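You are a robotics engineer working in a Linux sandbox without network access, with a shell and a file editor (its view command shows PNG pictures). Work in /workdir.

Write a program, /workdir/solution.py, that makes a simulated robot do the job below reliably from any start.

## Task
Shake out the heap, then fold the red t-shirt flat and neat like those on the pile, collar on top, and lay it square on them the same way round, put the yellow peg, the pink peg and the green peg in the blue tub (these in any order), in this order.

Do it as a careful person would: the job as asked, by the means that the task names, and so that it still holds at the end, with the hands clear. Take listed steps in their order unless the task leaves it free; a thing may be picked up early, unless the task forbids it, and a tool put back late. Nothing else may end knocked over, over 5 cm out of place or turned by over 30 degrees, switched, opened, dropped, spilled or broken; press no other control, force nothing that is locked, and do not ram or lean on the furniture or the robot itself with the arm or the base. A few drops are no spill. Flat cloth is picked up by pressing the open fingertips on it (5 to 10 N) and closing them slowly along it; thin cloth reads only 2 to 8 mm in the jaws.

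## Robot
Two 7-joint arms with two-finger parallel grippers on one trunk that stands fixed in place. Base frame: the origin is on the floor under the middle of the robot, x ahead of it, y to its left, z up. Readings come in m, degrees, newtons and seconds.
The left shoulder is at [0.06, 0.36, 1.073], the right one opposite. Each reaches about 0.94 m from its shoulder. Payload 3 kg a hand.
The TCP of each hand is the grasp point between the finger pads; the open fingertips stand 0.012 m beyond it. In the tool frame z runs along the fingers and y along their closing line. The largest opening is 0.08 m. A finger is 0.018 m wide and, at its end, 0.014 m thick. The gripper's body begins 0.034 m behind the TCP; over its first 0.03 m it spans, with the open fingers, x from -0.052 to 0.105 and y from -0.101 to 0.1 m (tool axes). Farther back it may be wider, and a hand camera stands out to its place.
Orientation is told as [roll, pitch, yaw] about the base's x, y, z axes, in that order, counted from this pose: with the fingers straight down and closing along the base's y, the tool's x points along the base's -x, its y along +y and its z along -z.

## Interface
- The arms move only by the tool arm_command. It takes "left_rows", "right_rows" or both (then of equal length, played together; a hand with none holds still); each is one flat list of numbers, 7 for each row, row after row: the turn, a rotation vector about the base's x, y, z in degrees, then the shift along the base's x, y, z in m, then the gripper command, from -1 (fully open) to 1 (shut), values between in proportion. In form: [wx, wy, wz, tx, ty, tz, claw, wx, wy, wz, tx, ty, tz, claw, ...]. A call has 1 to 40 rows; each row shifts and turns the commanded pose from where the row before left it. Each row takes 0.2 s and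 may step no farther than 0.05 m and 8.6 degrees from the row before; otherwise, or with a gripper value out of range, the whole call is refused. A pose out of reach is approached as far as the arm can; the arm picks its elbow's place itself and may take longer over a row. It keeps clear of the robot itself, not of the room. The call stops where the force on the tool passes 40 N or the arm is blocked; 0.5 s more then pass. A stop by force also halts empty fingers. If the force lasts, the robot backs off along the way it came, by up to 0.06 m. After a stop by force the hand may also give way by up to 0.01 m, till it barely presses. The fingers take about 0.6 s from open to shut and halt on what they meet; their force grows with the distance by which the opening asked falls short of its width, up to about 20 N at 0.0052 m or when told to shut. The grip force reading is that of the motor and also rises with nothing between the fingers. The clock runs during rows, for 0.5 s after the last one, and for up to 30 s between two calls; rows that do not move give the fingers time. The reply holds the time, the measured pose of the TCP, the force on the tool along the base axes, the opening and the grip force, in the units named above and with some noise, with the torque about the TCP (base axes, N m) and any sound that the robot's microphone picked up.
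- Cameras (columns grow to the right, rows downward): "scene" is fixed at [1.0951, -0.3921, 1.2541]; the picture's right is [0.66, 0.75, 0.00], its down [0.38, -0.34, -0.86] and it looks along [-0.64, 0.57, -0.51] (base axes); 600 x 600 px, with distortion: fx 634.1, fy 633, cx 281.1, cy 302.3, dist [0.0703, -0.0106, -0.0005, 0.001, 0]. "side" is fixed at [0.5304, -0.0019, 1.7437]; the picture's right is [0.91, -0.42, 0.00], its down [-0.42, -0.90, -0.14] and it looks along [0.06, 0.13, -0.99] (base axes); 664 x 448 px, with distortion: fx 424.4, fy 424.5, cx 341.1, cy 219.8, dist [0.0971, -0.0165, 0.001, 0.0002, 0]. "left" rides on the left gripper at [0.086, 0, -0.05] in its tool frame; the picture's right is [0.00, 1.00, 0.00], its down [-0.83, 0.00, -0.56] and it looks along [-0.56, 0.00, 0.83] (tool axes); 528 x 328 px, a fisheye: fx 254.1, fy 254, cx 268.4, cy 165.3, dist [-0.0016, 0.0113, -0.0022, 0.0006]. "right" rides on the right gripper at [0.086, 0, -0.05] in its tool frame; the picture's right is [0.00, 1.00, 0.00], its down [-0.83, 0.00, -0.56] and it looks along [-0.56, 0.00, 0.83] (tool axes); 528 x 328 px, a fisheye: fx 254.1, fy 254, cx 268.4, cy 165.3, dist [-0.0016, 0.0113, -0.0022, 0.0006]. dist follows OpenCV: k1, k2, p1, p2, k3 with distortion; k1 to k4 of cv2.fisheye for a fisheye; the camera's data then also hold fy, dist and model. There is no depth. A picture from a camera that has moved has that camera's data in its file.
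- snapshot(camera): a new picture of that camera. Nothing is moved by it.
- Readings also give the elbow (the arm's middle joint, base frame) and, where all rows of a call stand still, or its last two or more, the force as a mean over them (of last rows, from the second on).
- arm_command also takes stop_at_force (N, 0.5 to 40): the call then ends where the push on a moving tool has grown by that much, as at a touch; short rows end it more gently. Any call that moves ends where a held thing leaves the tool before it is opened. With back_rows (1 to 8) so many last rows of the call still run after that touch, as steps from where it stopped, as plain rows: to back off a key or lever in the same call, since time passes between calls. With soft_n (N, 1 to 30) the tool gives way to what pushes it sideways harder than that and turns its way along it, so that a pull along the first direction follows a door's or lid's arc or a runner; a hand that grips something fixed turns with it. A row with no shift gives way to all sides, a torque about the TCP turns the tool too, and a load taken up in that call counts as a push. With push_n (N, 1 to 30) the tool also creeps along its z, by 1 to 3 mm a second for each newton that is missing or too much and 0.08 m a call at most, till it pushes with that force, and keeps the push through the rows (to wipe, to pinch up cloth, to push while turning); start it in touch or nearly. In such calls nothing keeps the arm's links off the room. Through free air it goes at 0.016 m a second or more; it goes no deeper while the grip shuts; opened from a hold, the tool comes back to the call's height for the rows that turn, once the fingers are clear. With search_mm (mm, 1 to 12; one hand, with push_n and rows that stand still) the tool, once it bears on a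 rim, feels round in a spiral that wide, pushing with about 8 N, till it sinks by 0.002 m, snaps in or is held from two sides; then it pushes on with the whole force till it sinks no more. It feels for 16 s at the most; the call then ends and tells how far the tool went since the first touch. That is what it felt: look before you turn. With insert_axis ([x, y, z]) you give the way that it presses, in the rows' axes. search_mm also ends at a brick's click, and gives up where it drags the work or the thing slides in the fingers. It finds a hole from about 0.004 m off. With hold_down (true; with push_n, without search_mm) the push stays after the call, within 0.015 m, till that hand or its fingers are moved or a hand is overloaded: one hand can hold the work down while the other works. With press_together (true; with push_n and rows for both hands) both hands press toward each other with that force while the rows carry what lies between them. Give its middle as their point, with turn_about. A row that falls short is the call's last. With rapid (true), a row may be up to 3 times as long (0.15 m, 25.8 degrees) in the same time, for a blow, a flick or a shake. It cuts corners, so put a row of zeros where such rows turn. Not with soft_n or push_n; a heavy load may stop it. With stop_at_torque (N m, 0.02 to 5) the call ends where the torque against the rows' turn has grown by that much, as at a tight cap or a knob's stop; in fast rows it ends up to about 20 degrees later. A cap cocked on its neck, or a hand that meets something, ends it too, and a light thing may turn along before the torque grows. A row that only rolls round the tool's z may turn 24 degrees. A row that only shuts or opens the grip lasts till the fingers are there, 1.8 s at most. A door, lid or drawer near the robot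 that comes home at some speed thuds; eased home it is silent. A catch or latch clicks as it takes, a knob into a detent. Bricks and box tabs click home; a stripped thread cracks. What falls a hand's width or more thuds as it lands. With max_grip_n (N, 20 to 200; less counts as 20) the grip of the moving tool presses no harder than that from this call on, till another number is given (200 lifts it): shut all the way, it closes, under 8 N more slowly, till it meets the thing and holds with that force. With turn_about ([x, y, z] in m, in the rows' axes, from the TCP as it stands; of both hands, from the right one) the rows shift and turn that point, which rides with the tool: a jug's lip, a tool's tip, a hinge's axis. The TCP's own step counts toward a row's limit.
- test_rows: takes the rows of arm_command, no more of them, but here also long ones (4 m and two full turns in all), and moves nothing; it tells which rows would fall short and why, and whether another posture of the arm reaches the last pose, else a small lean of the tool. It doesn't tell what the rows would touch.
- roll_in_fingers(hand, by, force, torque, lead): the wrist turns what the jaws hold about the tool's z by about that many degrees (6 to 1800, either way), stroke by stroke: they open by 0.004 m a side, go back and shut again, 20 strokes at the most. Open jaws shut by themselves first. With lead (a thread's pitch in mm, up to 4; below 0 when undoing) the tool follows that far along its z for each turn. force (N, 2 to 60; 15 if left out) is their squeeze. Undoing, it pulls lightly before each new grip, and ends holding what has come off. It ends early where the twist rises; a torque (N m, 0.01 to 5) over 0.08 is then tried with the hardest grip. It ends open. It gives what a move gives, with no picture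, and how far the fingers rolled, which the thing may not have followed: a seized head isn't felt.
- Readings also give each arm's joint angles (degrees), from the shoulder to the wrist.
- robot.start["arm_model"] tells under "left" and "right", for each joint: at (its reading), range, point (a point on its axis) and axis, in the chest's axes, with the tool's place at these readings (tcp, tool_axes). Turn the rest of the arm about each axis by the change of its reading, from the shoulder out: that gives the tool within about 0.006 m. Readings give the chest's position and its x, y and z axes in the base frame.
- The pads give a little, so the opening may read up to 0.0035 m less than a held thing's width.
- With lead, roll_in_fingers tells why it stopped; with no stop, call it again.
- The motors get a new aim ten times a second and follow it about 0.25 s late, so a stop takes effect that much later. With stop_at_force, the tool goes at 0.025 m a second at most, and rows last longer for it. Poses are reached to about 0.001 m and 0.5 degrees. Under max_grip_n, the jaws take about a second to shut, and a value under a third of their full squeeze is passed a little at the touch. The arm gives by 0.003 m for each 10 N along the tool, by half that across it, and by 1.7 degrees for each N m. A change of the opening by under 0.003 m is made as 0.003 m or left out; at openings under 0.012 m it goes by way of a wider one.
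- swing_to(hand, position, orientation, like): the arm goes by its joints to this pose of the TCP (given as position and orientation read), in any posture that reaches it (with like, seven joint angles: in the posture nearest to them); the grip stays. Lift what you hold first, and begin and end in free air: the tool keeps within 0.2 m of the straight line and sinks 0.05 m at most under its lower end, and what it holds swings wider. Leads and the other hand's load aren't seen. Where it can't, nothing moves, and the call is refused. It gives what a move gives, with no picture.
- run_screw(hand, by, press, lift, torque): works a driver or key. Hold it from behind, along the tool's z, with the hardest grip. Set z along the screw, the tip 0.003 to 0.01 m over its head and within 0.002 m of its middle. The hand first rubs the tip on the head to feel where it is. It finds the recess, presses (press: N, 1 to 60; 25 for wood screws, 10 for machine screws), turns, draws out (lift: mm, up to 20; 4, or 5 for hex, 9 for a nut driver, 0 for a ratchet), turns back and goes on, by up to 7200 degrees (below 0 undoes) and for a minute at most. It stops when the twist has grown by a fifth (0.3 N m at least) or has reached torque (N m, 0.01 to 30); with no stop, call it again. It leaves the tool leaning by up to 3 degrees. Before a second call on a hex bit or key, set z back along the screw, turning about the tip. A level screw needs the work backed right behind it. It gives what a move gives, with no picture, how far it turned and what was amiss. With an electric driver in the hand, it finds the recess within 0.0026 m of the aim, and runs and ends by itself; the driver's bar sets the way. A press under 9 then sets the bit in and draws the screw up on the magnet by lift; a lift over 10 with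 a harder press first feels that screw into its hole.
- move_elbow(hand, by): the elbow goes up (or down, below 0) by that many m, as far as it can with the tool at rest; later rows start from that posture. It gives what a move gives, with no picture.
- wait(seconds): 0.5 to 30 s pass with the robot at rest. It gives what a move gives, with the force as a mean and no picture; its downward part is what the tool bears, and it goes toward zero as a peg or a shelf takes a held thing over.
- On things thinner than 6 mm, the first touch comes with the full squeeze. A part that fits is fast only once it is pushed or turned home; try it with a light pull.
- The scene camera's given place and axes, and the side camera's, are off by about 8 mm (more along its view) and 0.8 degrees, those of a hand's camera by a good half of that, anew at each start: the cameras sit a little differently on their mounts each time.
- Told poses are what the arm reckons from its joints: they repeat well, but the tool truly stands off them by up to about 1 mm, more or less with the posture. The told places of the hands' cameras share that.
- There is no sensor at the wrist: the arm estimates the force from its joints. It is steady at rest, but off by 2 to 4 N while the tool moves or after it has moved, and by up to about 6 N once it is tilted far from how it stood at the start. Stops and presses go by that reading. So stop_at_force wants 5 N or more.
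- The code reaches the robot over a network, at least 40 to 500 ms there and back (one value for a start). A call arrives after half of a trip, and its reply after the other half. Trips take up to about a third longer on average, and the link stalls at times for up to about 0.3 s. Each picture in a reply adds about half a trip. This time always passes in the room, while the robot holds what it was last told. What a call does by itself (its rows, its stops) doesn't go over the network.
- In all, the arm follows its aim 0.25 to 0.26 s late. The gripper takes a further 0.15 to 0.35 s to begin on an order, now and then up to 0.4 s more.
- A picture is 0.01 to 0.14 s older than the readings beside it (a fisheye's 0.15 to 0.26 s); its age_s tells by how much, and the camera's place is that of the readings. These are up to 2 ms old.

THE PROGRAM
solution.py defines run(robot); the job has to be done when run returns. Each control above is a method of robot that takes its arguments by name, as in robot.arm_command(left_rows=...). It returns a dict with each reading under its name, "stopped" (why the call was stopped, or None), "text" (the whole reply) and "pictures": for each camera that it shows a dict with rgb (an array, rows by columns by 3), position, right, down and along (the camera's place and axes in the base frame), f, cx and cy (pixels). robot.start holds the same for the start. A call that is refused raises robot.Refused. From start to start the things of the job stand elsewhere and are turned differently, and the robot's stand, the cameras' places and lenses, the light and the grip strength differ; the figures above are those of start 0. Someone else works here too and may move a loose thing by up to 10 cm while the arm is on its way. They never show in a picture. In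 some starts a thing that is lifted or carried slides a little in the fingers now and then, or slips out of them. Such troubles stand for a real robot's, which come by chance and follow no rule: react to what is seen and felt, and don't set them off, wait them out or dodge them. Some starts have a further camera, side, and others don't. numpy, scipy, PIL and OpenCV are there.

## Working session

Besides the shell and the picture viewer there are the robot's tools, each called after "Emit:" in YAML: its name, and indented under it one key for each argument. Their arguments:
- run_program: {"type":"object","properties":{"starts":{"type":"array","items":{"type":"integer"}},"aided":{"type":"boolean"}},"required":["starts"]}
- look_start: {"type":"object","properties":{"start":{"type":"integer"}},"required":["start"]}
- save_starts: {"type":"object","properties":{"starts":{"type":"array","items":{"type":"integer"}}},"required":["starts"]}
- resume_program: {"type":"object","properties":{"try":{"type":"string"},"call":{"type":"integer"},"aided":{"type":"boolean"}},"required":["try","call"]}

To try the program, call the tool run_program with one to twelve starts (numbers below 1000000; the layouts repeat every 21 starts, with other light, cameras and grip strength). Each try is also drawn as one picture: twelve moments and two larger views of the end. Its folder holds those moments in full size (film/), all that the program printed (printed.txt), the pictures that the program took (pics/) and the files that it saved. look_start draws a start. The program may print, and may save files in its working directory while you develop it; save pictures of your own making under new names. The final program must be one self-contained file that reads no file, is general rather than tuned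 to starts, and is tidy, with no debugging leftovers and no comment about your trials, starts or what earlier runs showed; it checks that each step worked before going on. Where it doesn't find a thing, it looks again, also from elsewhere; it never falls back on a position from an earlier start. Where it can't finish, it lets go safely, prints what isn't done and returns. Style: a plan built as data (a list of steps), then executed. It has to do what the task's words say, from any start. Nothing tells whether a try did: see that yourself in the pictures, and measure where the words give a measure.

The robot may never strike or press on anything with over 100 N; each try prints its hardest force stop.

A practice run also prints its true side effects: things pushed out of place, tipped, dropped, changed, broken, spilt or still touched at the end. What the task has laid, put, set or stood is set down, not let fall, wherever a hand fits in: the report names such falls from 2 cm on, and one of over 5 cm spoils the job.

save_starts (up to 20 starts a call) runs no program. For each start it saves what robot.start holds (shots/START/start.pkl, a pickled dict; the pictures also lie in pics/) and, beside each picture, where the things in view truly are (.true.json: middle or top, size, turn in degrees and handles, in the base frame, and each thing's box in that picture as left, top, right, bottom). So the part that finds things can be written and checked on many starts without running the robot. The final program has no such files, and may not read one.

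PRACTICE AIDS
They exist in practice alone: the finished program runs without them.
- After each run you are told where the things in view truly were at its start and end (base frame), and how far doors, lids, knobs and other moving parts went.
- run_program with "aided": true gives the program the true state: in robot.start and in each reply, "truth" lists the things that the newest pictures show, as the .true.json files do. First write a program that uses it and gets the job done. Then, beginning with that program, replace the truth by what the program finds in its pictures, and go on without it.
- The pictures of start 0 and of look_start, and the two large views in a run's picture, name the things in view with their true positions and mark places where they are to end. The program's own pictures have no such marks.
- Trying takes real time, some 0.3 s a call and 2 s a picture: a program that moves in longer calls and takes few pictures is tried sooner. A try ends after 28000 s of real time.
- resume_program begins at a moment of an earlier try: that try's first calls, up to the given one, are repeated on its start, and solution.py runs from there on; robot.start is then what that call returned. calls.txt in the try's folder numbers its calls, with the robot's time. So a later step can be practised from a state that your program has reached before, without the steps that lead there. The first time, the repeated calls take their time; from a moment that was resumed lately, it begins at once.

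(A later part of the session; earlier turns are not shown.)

View /workdir/dev/m.jpg

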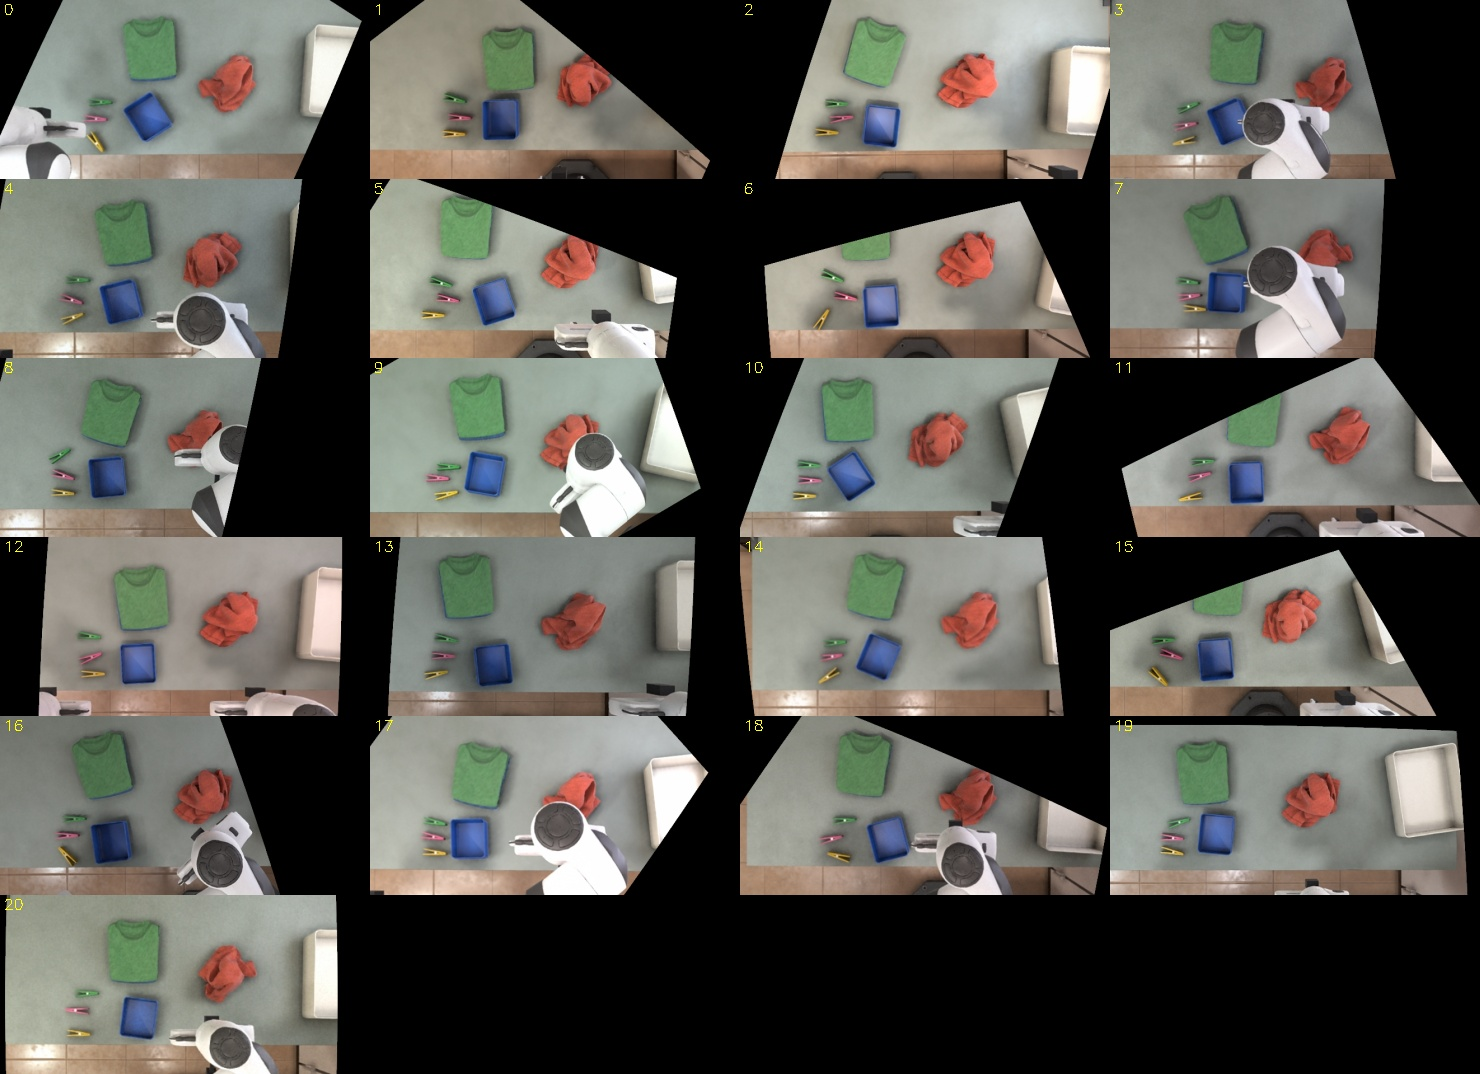

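```bash
cd /workdir && ls -la . src dev | head -100
```

```text
.:
total 76
drwxr-xr-x  9 agent agent  4096 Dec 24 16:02 .
drwxr-xr-x 22 root  root   4096 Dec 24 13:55 ..
drwxr-xr-x  2 agent agent  4096 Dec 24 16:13 __pycache__
drwxr-xr-x  2 agent agent  4096 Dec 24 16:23 dev
-rwxr-xr-x  1 agent agent   165 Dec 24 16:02 mk.sh
drwxr-xr-x  2 agent agent  4096 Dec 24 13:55 pics
drwxr-xr-x 41 agent agent  4096 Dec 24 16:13 runs
drwxr-xr-x 42 agent agent  4096 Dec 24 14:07 shots
-rw-r--r--  1 agent agent 29513 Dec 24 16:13 solution.py
drwxr-xr-x  2 agent agent  4096 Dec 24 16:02 src
drwxr-xr-x  3 agent agent  4096 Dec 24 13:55 start0

dev:
total 2976
drwxr-xr-x 2 agent agent   4096 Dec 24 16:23 .
drwxr-xr-x 9 agent agent   4096 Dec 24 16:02 ..
-rw-r--r-- 1 agent agent   2163 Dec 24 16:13 devlog.py
-rw-r--r-- 1 agent agent    620 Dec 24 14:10 e1.py
-rw-r--r-- 1 agent agent   2166 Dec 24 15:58 e10.py
-rw-r--r-- 1 agent agent   2230 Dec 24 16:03 e11.py
-rw-r--r-- 1 agent agent    978 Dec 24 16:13 e12.py
-rw-r--r-- 1 agent agent    893 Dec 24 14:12 e2.py
-rw-r--r-- 1 agent agent   1449 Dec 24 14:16 e3.py
-rw-r--r-- 1 agent agent   1469 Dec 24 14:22 e4.py
-rw-r--r-- 1 agent agent   1201 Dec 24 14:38 e5.py
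-rw-r--r-- 1 agent agent   6876 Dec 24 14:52 e6.py
-rw-r--r-- 1 agent agent   1485 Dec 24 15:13 e7.py
-rw-r--r-- 1 agent agent   1429 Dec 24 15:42 e8.py
-rw-r--r-- 1 agent agent   1233 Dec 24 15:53 e9.py
-rw-r--r-- 1 agent agent   1422 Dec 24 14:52 fake.py
-rw-r--r-- 1 agent agent   1014 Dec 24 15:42 fake2.py
-rw-r--r-- 1 agent agent   1064 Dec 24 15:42 fold.py
-rw-r--r-- 1 agent agent   5697 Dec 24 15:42 job6.py
-rw-r--r-- 1 agent agent   1341 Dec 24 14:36 kin.py
-rw-r--r-- 1 agent agent   1169 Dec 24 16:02 lib.py
-rw-r--r-- 1 agent agent   5578 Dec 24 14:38 lib0.py
-rw-r--r-- 1 agent agent 337962 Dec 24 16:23 m.jpg
-rw-r--r-- 1 agent agent 353269 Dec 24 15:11 m1.jpg
-rw-r--r-- 1 agent agent 552896 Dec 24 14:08 m_scene_a.jpg
-rw-r--r-- 1 agent agent 551734 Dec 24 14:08 m_scene_b.jpg
-rw-r--r-- 1 agent agent 552401 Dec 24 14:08 m_side_a.jpg
-rw-r--r-- 1 agent agent 558556 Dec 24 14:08 m_side_b.jpg
-rw-r--r-- 1 agent agent    801 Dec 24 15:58 mont.py
-rw-r--r-- 1 agent agent    682 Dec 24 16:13 pile.py
-rwxr-xr-x 1 agent agent    237 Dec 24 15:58 show.sh
-rw-r--r-- 1 agent agent    805 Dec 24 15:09 strip.py
-rw-r--r-- 1 agent agent    622 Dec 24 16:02 t_fit.py
-rw-r--r-- 1 agent agent    958 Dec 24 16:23 t_lay.py
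-rw-r--r-- 1 agent agent    921 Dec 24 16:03 two.py

src:
total 32
drwxr-xr-x 2 agent agent 4096 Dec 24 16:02 .
drwxr-xr-x 9 agent agent 4096 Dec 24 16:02 ..
-rw-r--r-- 1 agent agent 1806 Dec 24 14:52 a_head.py
-rw-r--r-- 1 agent agent 7306 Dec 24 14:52 b_arms.py
-rw-r--r-- 1 agent agent 5912 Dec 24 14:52 c_view.py
-rw-r--r-- 1 agent agent 4048 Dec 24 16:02 d_pattern.py
```

```bash
cd /workdir && cat src/a_head.py src/b_arms.py src/c_view.py src/d_pattern.py
```

```text
"""Shake out a t-shirt, fold it, lay it on the pile, and put three pegs in a tub.

All places are in the table's frame: the base frame turned about z, so that x
runs from the near edge into the table and y along that edge to the left.
A pose is [x, y, z, yaw, lean_x, lean_y] in m and degrees: yaw is the heading in
which the hand's camera faces, and the fingers lean from straight down towards
(lean_x, lean_y).
"""
import itertools

import cv2
import numpy as np
from scipy import ndimage, optimize
from scipy.spatial.transform import Rotation

HANDS = ("left", "right")
OTHER = {"left": "right", "right": "left"}
SIDE = {"left": 1, "right": -1}
FINGERS_DOWN = np.diag([-1.0, 1.0, -1.0])
FULL_GAP = 0.08
TIP = 0.012                      # the fingertips stand this far beyond the TCP


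class Trouble(Exception):
    """A step did not work out."""


# ------------------------------------------------------------------ geometry

def heading(v):
    return float(np.degrees(np.arctan2(v[1], v[0])))


def towards(angle):
    return np.array([np.cos(np.radians(angle)), np.sin(np.radians(angle))])


def unit(v):
    return np.asarray(v, float) / max(np.linalg.norm(v), 1e-9)


def wrap(angle, about=0.0, period=360.0):
    return (angle - about + period / 2) % period - period / 2 + about


def turn(angle):
    c, s = towards(angle)
    return np.array([[c, -s, 0.0], [s, c, 0.0], [0.0, 0.0, 1.0]])


def pose(xy, z, yaw, lean=(0.0, 0.0)):
    return np.array([xy[0], xy[1], z, yaw, lean[0], lean[1]], float)


def shifted(p, dx=0.0, dy=0.0, dz=0.0):
    return p + np.array([dx, dy, dz, 0.0, 0.0, 0.0])


def at_height(p, z):
    return shifted(p, dz=z - p[2])


def tool_axes(p):
    lean = Rotation.from_rotvec([p[5], -p[4], 0.0], degrees=True).as_matrix()
    return lean @ turn(p[3]) @ FINGERS_DOWN


# ---------------------------------------------------------------------- arms

UPPER_ARM, FOREARM, WRIST_TO_TCP, WRIST_OFFSET = 0.3266, 0.3928, 0.207, 0.088
FOREARM_KINK = np.radians(12.1)
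STRETCH = 0.708                  # shoulder to wrist, a little short of straight
YAW_RANGE = (-95.0, 185.0)       # of the right hand against its arm; the left is mirrored
# Balls (x, y, z, radius in tool axes) that cover the hand, and the corners of its underside.
HAND_BALLS = np.array([[0, y, -0.07, 0.04] for y in (-0.07, 0, 0.07)]
                      + [[0.086, 0, -0.06, 0.03], [-0.035, 0, -0.06, 0.025], [0, 0, -0.01, 0.025]]
                      + [[0, 0, z, 0.06] for z in (-0.14, -0.2, -0.25)])
UNDERSIDE = np.array([[x, y, -0.034] for x in (-0.03, 0.03) for y in (-0.1, -0.05, 0.05, 0.1)]
                     + [[x, y, -0.034] for x in (-0.052, 0.105) for y in (-0.025, 0.025)])


class Arms:
    """Both arms: what they can reach, and moves along lists of poses."""

    def __init__(self, robot):
        self.robot = robot
        self.last = robot.start
        self.frame = 0.0
        self.gap = {h: FULL_GAP if self.last[h + "_finger_gap"] > 0.02 else 0.0 for h in HANDS}

    # -- model

    def shoulder(self, hand):
        return turn(-self.frame) @ np.array([0.06, 0.36 * SIDE[hand], 1.073])

    def bearing(self, hand, xy):
        return heading(np.asarray(xy)[:2] - self.shoulder(hand)[:2])

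    def limb(self, hand, p):
        """Elbow and wrist at this pose, with the elbow up, and the reach to spare."""
        shoulder, z = self.shoulder(hand), tool_axes(p)[:, 2]
        flange = p[:3] - WRIST_TO_TCP * z
        forearm = flange - shoulder
        for _ in range(3):
            wrist = flange - WRIST_OFFSET * unit(forearm - z * (forearm @ z))
            span = wrist - shoulder
            length = min(np.linalg.norm(span), UPPER_ARM + FOREARM - 1e-3)
            out = np.append(unit(span[:2]), 0.0)
            rise = np.arctan2(span[2], np.hypot(*span[:2])) + np.arccos(np.clip(
                (UPPER_ARM ** 2 + length ** 2 - FOREARM ** 2) / (2 * UPPER_ARM * length), -1, 1))
            elbow = shoulder + UPPER_ARM * (out * np.cos(rise) + [0, 0, np.sin(rise)])
            slope = np.arctan2((wrist - elbow)[2], (wrist - elbow) @ out) - FOREARM_KINK
            forearm = out * np.cos(slope) + [0, 0, np.sin(slope)]
            if forearm @ z > 0.95:
                break
        return elbow, wrist, STRETCH - np.linalg.norm(span)

    def reaches(self, hand, p):
        twist = -SIDE[hand] * (p[3] - self.bearing(hand, p))
        return YAW_RANGE[0] <= twist <= YAW_RANGE[1] and self.limb(hand, p)[2] >= 0

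    def balls(self, hand, p):
        elbow, wrist, _ = self.limb(hand, p)
        arm = [[*(wrist + (elbow - wrist) * t), 0.065] for t in np.linspace(0, 1, 6)]
        centres = p[:3] + HAND_BALLS[:, :3] @ tool_axes(p).T
        return np.vstack([np.column_stack([centres, HAND_BALLS[:, 3]]), arm])

    def room_between(self, poses):
        a, b = (self.balls(h, poses[h]) for h in HANDS)
        return (np.linalg.norm(a[:, None, :3] - b[:, :3], axis=2) - a[:, None, 3] - b[:, 3]).min()

    def leaning(self, hand, xy, z, yaw, least=0.0, most=70.0):
        """The pose with the least outward lean that reaches this place."""
        out = towards(self.bearing(hand, xy))
        for lean in np.append(np.arange(least, most, 2.5), most):
            p = pose(xy, z, yaw, out * lean)
            if self.limb(hand, p)[2] >= 0:
                break
        return p

    def yaw_within_range(self, hand, xy, yaw):
        twist = np.clip(-SIDE[hand] * (yaw - self.bearing(hand, xy)), *YAW_RANGE)
        return self.bearing(hand, xy) - SIDE[hand] * twist

    # -- readings

    def pose(self, hand):
        back = turn(-self.frame)
        xyz = back @ self.last[hand + "_position"]
        tilt = back @ Rotation.from_euler("xyz", self.last[hand + "_orientation"], degrees=True).as_matrix()
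        z = -tilt[:, 2]
        lean = unit(z[:2]) * np.degrees(np.arccos(np.clip(-z[2], -1, 1)))
        upright = Rotation.from_rotvec([-lean[1], lean[0], 0.0], degrees=True).as_matrix() @ tilt
        middle = self.bearing(hand, xyz) - SIDE[hand] * np.mean(YAW_RANGE)
        return pose(xyz, xyz[2], wrap(heading(upright[:, 0]), middle), lean)

    def force(self, hand):
        return turn(-self.frame) @ self.last[hand + "_force"]

    def opening(self, hand):
        return self.last[hand + "_finger_gap"]

    # -- moves

    def _send(self, rows, **options):
        self.last = self.robot.arm_command(
            **{h + "_rows": [float(x) for x in np.ravel(r)] for h, r in rows.items()}, **options)
        return self.last["stopped"]

    def move(self, ways, speed=0.22, gaps=None, rest=0, **options):
        """Move the hands together through their lists of poses (speed in m/s).

        gaps gives the openings to take on the way. Returns whether a touch that was
        asked for ended the move; any other stop, or falling short, is a Trouble.
        """
        ways = {h: [self.pose(h), *np.atleast_2d(w)] for h, w in ways.items()}
        legs = len(next(iter(ways.values()))) - 1
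        speeds = np.broadcast_to(speed, legs)
        most_turn = 24.0 if options.get("rapid") else 8.0
        paths = {h: [w[0]] for h, w in ways.items()}
        for i in range(legs):
            steps = [w[i + 1] - w[i] for w in ways.values()]
            count = max(1, *(int(np.ceil(max(np.linalg.norm(s[:3]) / (speeds[i] * 0.2),
                                             (abs(s[3]) + np.hypot(s[4], s[5])) / most_turn) - 1e-6))
                             for s in steps))
            for h, w in ways.items():
                paths[h] += [w[i] + (w[i + 1] - w[i]) * (k + 1) / count for k in range(count)]
        self.gap.update(gaps or {})
        rows, forth = {}, turn(self.frame)
        for h, path in paths.items():
            path += [path[-1]] * rest
            rows[h] = [[*forth @ Rotation.from_matrix(tool_axes(b) @ tool_axes(a).T).as_rotvec(degrees=True),
                        *forth @ (b[:3] - a[:3]), 1 - 2 * self.gap[h] / FULL_GAP]
                       for a, b in zip(path, path[1:])]
        for first in range(0, len(next(iter(rows.values()))), 40):
            stopped = self._send({h: r[first:first + 40] for h, r in rows.items()}, **options)
            if stopped and "as much as was asked" in stopped:
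                return True
            if stopped:
                raise Trouble(stopped)
        for h, w in ways.items():
            if "push_n" not in options and np.linalg.norm(self.pose(h)[:3] - w[-1][:3]) > 0.02:
                raise Trouble(f"the {h} hand fell short of {w[-1].round(3)} at {self.pose(h).round(3)}")
        return False

    def jaws(self, gaps, wait_rows=0, **options):
        """Set the openings with the hands at rest, after wait_rows rows as they are."""
        rows = {h: [[0] * 6 + [1 - 2 * g / FULL_GAP] for g in [self.gap[h]] * wait_rows + [gap]]
                for h, gap in gaps.items()}
        self.gap.update(gaps)
        return self._send(rows, **options)

    def shake(self, hands, strokes=3, depth=0.11):
        self.move({h: [shifted(self.pose(h), dz=dz) for dz in (-depth, 0.0) * strokes] for h in hands},
                  speed=0.7, rest=2, rapid=True)


# -------------------------------------------------------------------- vision

CELL = 0.002
MAP_X = np.arange(0.30, 1.20, CELL)
MAP_Y = np.arange(-0.80, 0.80, CELL)
MAP_XY = np.stack(np.meshgrid(MAP_X, MAP_Y, indexing="ij"), axis=-1)
# Colours as (hue from, hue to, least strength, greatest strength) in the plane of
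# log(R/G), log(B/G), counted from the table's own colour.
COLOURS = {"red": (-23, 11, 0.30, 9), "pink": (12, 45, 0.35, 9), "yellow": (-100, -66, 0.45, 9),
           "green": (-165, -112, 0.18, 9), "blue": (100, 160, 0.35, 9), "floor": (-65, -24, 0.17, 0.8)}


def cell_of(xy):
    """Column and row of a place in a map."""
    return ((np.asarray(xy)[..., :2] - (MAP_X[0], MAP_Y[0])) / CELL)[..., ::-1]


def place_of(cell):
    return np.asarray(cell)[..., ::-1] * CELL + (MAP_X[0], MAP_Y[0])


def sample(grid, xy):
    cell = cell_of(xy)
    return ndimage.map_coordinates(grid.astype(np.float32, copy=False), [cell[..., 1], cell[..., 0]],
                                   order=1, mode="nearest")


def disc(radius):
    size = 2 * int(round(radius / CELL)) + 1
    return cv2.getStructuringElement(cv2.MORPH_ELLIPSE, (size, size))


def opened(mask, radius):
    return cv2.morphologyEx(mask.astype(np.uint8), cv2.MORPH_OPEN, disc(radius)) > 0


def grown(mask, radius):
    return cv2.dilate(mask.astype(np.uint8), disc(radius)) > 0


def largest(mask):
    labels, count = ndimage.label(mask)
    return labels == np.bincount(labels[mask]).argmax() if count else mask


def area(mask):
    return mask.sum() * CELL ** 2


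def outline(mask):
    contours, _ = cv2.findContours(mask.astype(np.uint8), cv2.RETR_EXTERNAL, cv2.CHAIN_APPROX_NONE)
    return place_of(max(contours, key=len)[:, 0])


class View:
    """One picture, with its camera in the table's frame and its pixels sorted by colour."""

    def __init__(self, picture, frame, hidden_by=()):
        back = turn(-frame)
        self.picture = picture
        self.position = back @ picture["position"]
        self.axes = back @ np.column_stack([picture[k] for k in ("right", "down", "along")])
        self.fisheye = picture.get("model") == "fisheye"
        self.rgb = cv2.GaussianBlur(picture["rgb"].astype(np.float32), (0, 0), 0.7)
        log = np.log(self.rgb + 8)
        chroma = log[..., [0, 2]] - log[..., [1]]
        self.clear = self._clear_pixels(hidden_by)
        greyish = self.clear & (np.abs(chroma - (-0.05, -0.04)).max(axis=2) < 0.1) & (self.rgb[..., 1] > 60)
        greenest = greyish & (chroma[..., 0] <= np.percentile(chroma[greyish, 0], 50)) if greyish.any() else greyish
        self.chroma = chroma - (np.median(chroma[greenest], axis=0) if greenest.any() else 0.0)
        self.hue = np.degrees(np.arctan2(self.chroma[..., 1], self.chroma[..., 0]))
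        self.strength = np.linalg.norm(self.chroma, axis=2)

    def _clear_pixels(self, balls):
        """The pixels that show neither a hand camera's own fingers nor the other arm."""
        rows, columns = self.rgb.shape[:2]
        clear = np.ones((rows, columns), np.uint8)
        if self.fisheye:
            v, u = np.mgrid[:rows, :columns]
            across = (u - self.picture["cx"]) / self.picture["f"]
            down = (v - self.picture["cy"]) / self.picture["f"]
            clear[(np.hypot(across, down) > 1.05) | (down > 0.52) | ((down > 0.21) & (np.abs(across) > 0.33))] = 0
        for *centre, radius in balls:
            ray = np.array(centre) - self.position
            if ray @ self.axes[:, 2] > 0.02 and np.linalg.norm(ray) > radius * 1.2:
                a = unit(np.cross(ray, (0.1, 0.2, 1.0)))
                b = unit(np.cross(ray, a))
                rim = [centre + 1.15 * radius * (a * np.cos(t) + b * np.sin(t)) for t in np.arange(0, 6.28, 0.4)]
                cv2.fillConvexPoly(clear, np.clip(self.pixel(rim), -5000, 5000).astype(np.int32), 0)
        return clear > 0

    def pixel(self, points):
        x, y, z = np.moveaxis((np.asarray(points) - self.position) @ self.axes, -1, 0)
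        k = self.picture.get("dist", np.zeros(5))
        if self.fisheye:
            r = np.hypot(x, y) + 1e-9
            t = np.arctan2(r, z)
            scale = t * np.polyval([k[3], k[2], k[1], k[0], 1.0], np.minimum(t, 1.5) ** 2) / r
        else:
            z = np.maximum(z, 1e-3)
            r2 = np.minimum((x * x + y * y) / (z * z), 2.0)
            scale = (1 + k[0] * r2 + k[1] * r2 * r2) / z
        return np.stack([self.picture["cx"] + self.picture["f"] * x * scale,
                         self.picture["cy"] + self.picture.get("fy", self.picture["f"]) * y * scale], axis=-1)

    def colour(self, name):
        low, high, least, most = COLOURS[name]
        return (self.hue > low) & (self.hue < high) & (self.strength > least) & (self.strength < most) & self.clear

    def from_above(self, z, *images):
        """The images as maps of the level z."""
        uv = self.pixel(np.dstack([MAP_XY, np.full(MAP_XY.shape[:2], z)])).astype(np.float32)
        maps = [cv2.remap(image.astype(np.float32), uv, None, cv2.INTER_LINEAR) for image in images]
        return [m > 0.5 if image.dtype == bool else m for m, image in zip(maps, images)]


def common_part(views, z, pixels):
    """The map of what some view shows as pixels(view) at the level z, and no view shows otherwise."""
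    some, denied = np.zeros((2, *MAP_XY.shape[:2]), bool)
    for view in views:
        shown, clear = view.from_above(z, pixels(view), view.clear)
        some |= shown
        denied |= clear & ~shown
    return some & ~denied


def shirt_pixels(view):
    """The red cloth with its print."""
    red = ndimage.binary_opening(view.colour("red"))
    warm = (view.hue > -100) & (view.hue < 0) & (view.strength > 0.6) & view.clear
    return ndimage.binary_fill_holes(ndimage.binary_propagation(red, mask=red | warm))


def shirt_map(views, z):
    return largest(opened(common_part(views, z, shirt_pixels), 0.004))


# ------------------------------------------------------------ shirt's pattern

LENGTH, HALF_WIDTH = 0.42, 0.156
# The corners of one half of the flat shirt: (down from the collar, out from the middle).
CORNERS = {"neck": (0.0, 0.05), "shoulder": (0.043, 0.145), "cuff": (0.111, 0.251), "cuff end": (0.189, 0.203),
           "armpit": (0.184, 0.163), "hem": (LENGTH, HALF_WIDTH)}


def pattern_outline(step=0.012):
    """Points round the flat shirt, and the outward normal at each."""
    half = np.array([(0.016, 0.025), *CORNERS.values()])
    corners = np.vstack([half, half[::-1] * (1, -1)])
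    points, normals = [], []
    for a, b in zip(corners, np.roll(corners, -1, axis=0)):
        count = max(2, int(round(np.linalg.norm(b - a) / step)))
        points += [a + (b - a) * (k + 0.5) / count for k in range(count)]
        normals += [unit((a[1] - b[1], b[0] - a[0]))] * count
    return np.array(points), np.array(normals)


PATTERN, PATTERN_NORMALS = pattern_outline()


def signed_distance(mask):
    inside, outside = (cv2.distanceTransform(m.astype(np.uint8), cv2.DIST_L2, 5) for m in (mask, ~mask))
    return (outside - inside) * CELL


class Lie:
    """The flat pattern laid over a map of the cloth so that most of their outlines agree."""

    def __init__(self, mask):
        self.distance = signed_distance(mask)
        self.pose = max((self._refine(start) for start in self._guesses(mask)), key=lambda p: self._agreement(p).sum())
        self.agrees = self._agreement(self.pose) > 0.5
        self.down = self.pose[2]

    @staticmethod
    def _guesses(mask, count=6, bin_size=0.012):
        """The poses for which most pairs of outline points vote."""
        edge = outline(mask)[::2]
        along = np.roll(edge, -2, axis=0) - np.roll(edge, 2, axis=0)
        facing = np.degrees(np.arctan2(along[:, 1], along[:, 0]))
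        facing += 90 if sample(mask, edge + 0.005 * towards(facing + 90).T).mean() < 0.5 else -90
        own = np.degrees(np.arctan2(PATTERN_NORMALS[:, 1], PATTERN_NORMALS[:, 0]))
        found = []
        for angle in range(0, 360, 4):
            i, k = np.nonzero(np.abs(wrap(facing[:, None] - own - angle)) < 14)
            origins = edge[i] - PATTERN[k] @ turn(angle)[:2, :2].T
            cells = np.round(origins / (bin_size / 2)).astype(int)
            low = cells.min(axis=0)
            votes = np.zeros(np.ptp(cells, axis=0) + 1, np.float32)
            np.add.at(votes, tuple((cells - low).T), 1)
            votes = cv2.blur(votes, (3, 3))
            best = np.array(np.unravel_index(votes.argmax(), votes.shape))
            found.append((votes.max(), *(best + low) * bin_size / 2, angle))
        guesses = []
        for _, x, y, angle in sorted(found, reverse=True):
            if all(abs(wrap(angle - g[2])) > 10 for g in guesses):
                guesses.append(np.array([x, y, angle]))
        return guesses[:count]

    def _agreement(self, pose_, tolerance=0.008):
        rotation = turn(pose_[2])[:2, :2]
        points, normals = pose_[:2] + PATTERN @ rotation.T, PATTERN_NORMALS @ rotation.T
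        inner, outer = (sample(self.distance, points + s * 0.005 * normals) for s in (-1, 1))
        return np.exp(-((inner + outer) / 2 / tolerance) ** 2) * np.clip((outer - inner) / 0.008, 0, 1)

    def _refine(self, start):
        steps = np.vstack([np.zeros(3), np.diag([0.008, 0.008, 3.0])])
        return optimize.minimize(lambda p: -self._agreement(p).sum(), start, method="Nelder-Mead",
                                 options={"initial_simplex": start + steps, "maxfev": 120}).x

    def place(self, down, out):
        return self.pose[:2] + turn(self.pose[2])[:2, :2] @ (down, out)

    def corner(self, name, side):
        return self.place(CORNERS[name][0], CORNERS[name][1] * side)

    def shows(self, name, side, within=0.06):
        """The share of the outline round this corner that lies as in the pattern."""
        near = np.linalg.norm(PATTERN - np.multiply(CORNERS[name], (1, side)), axis=1) < within
        return self.agrees[near].mean()
```

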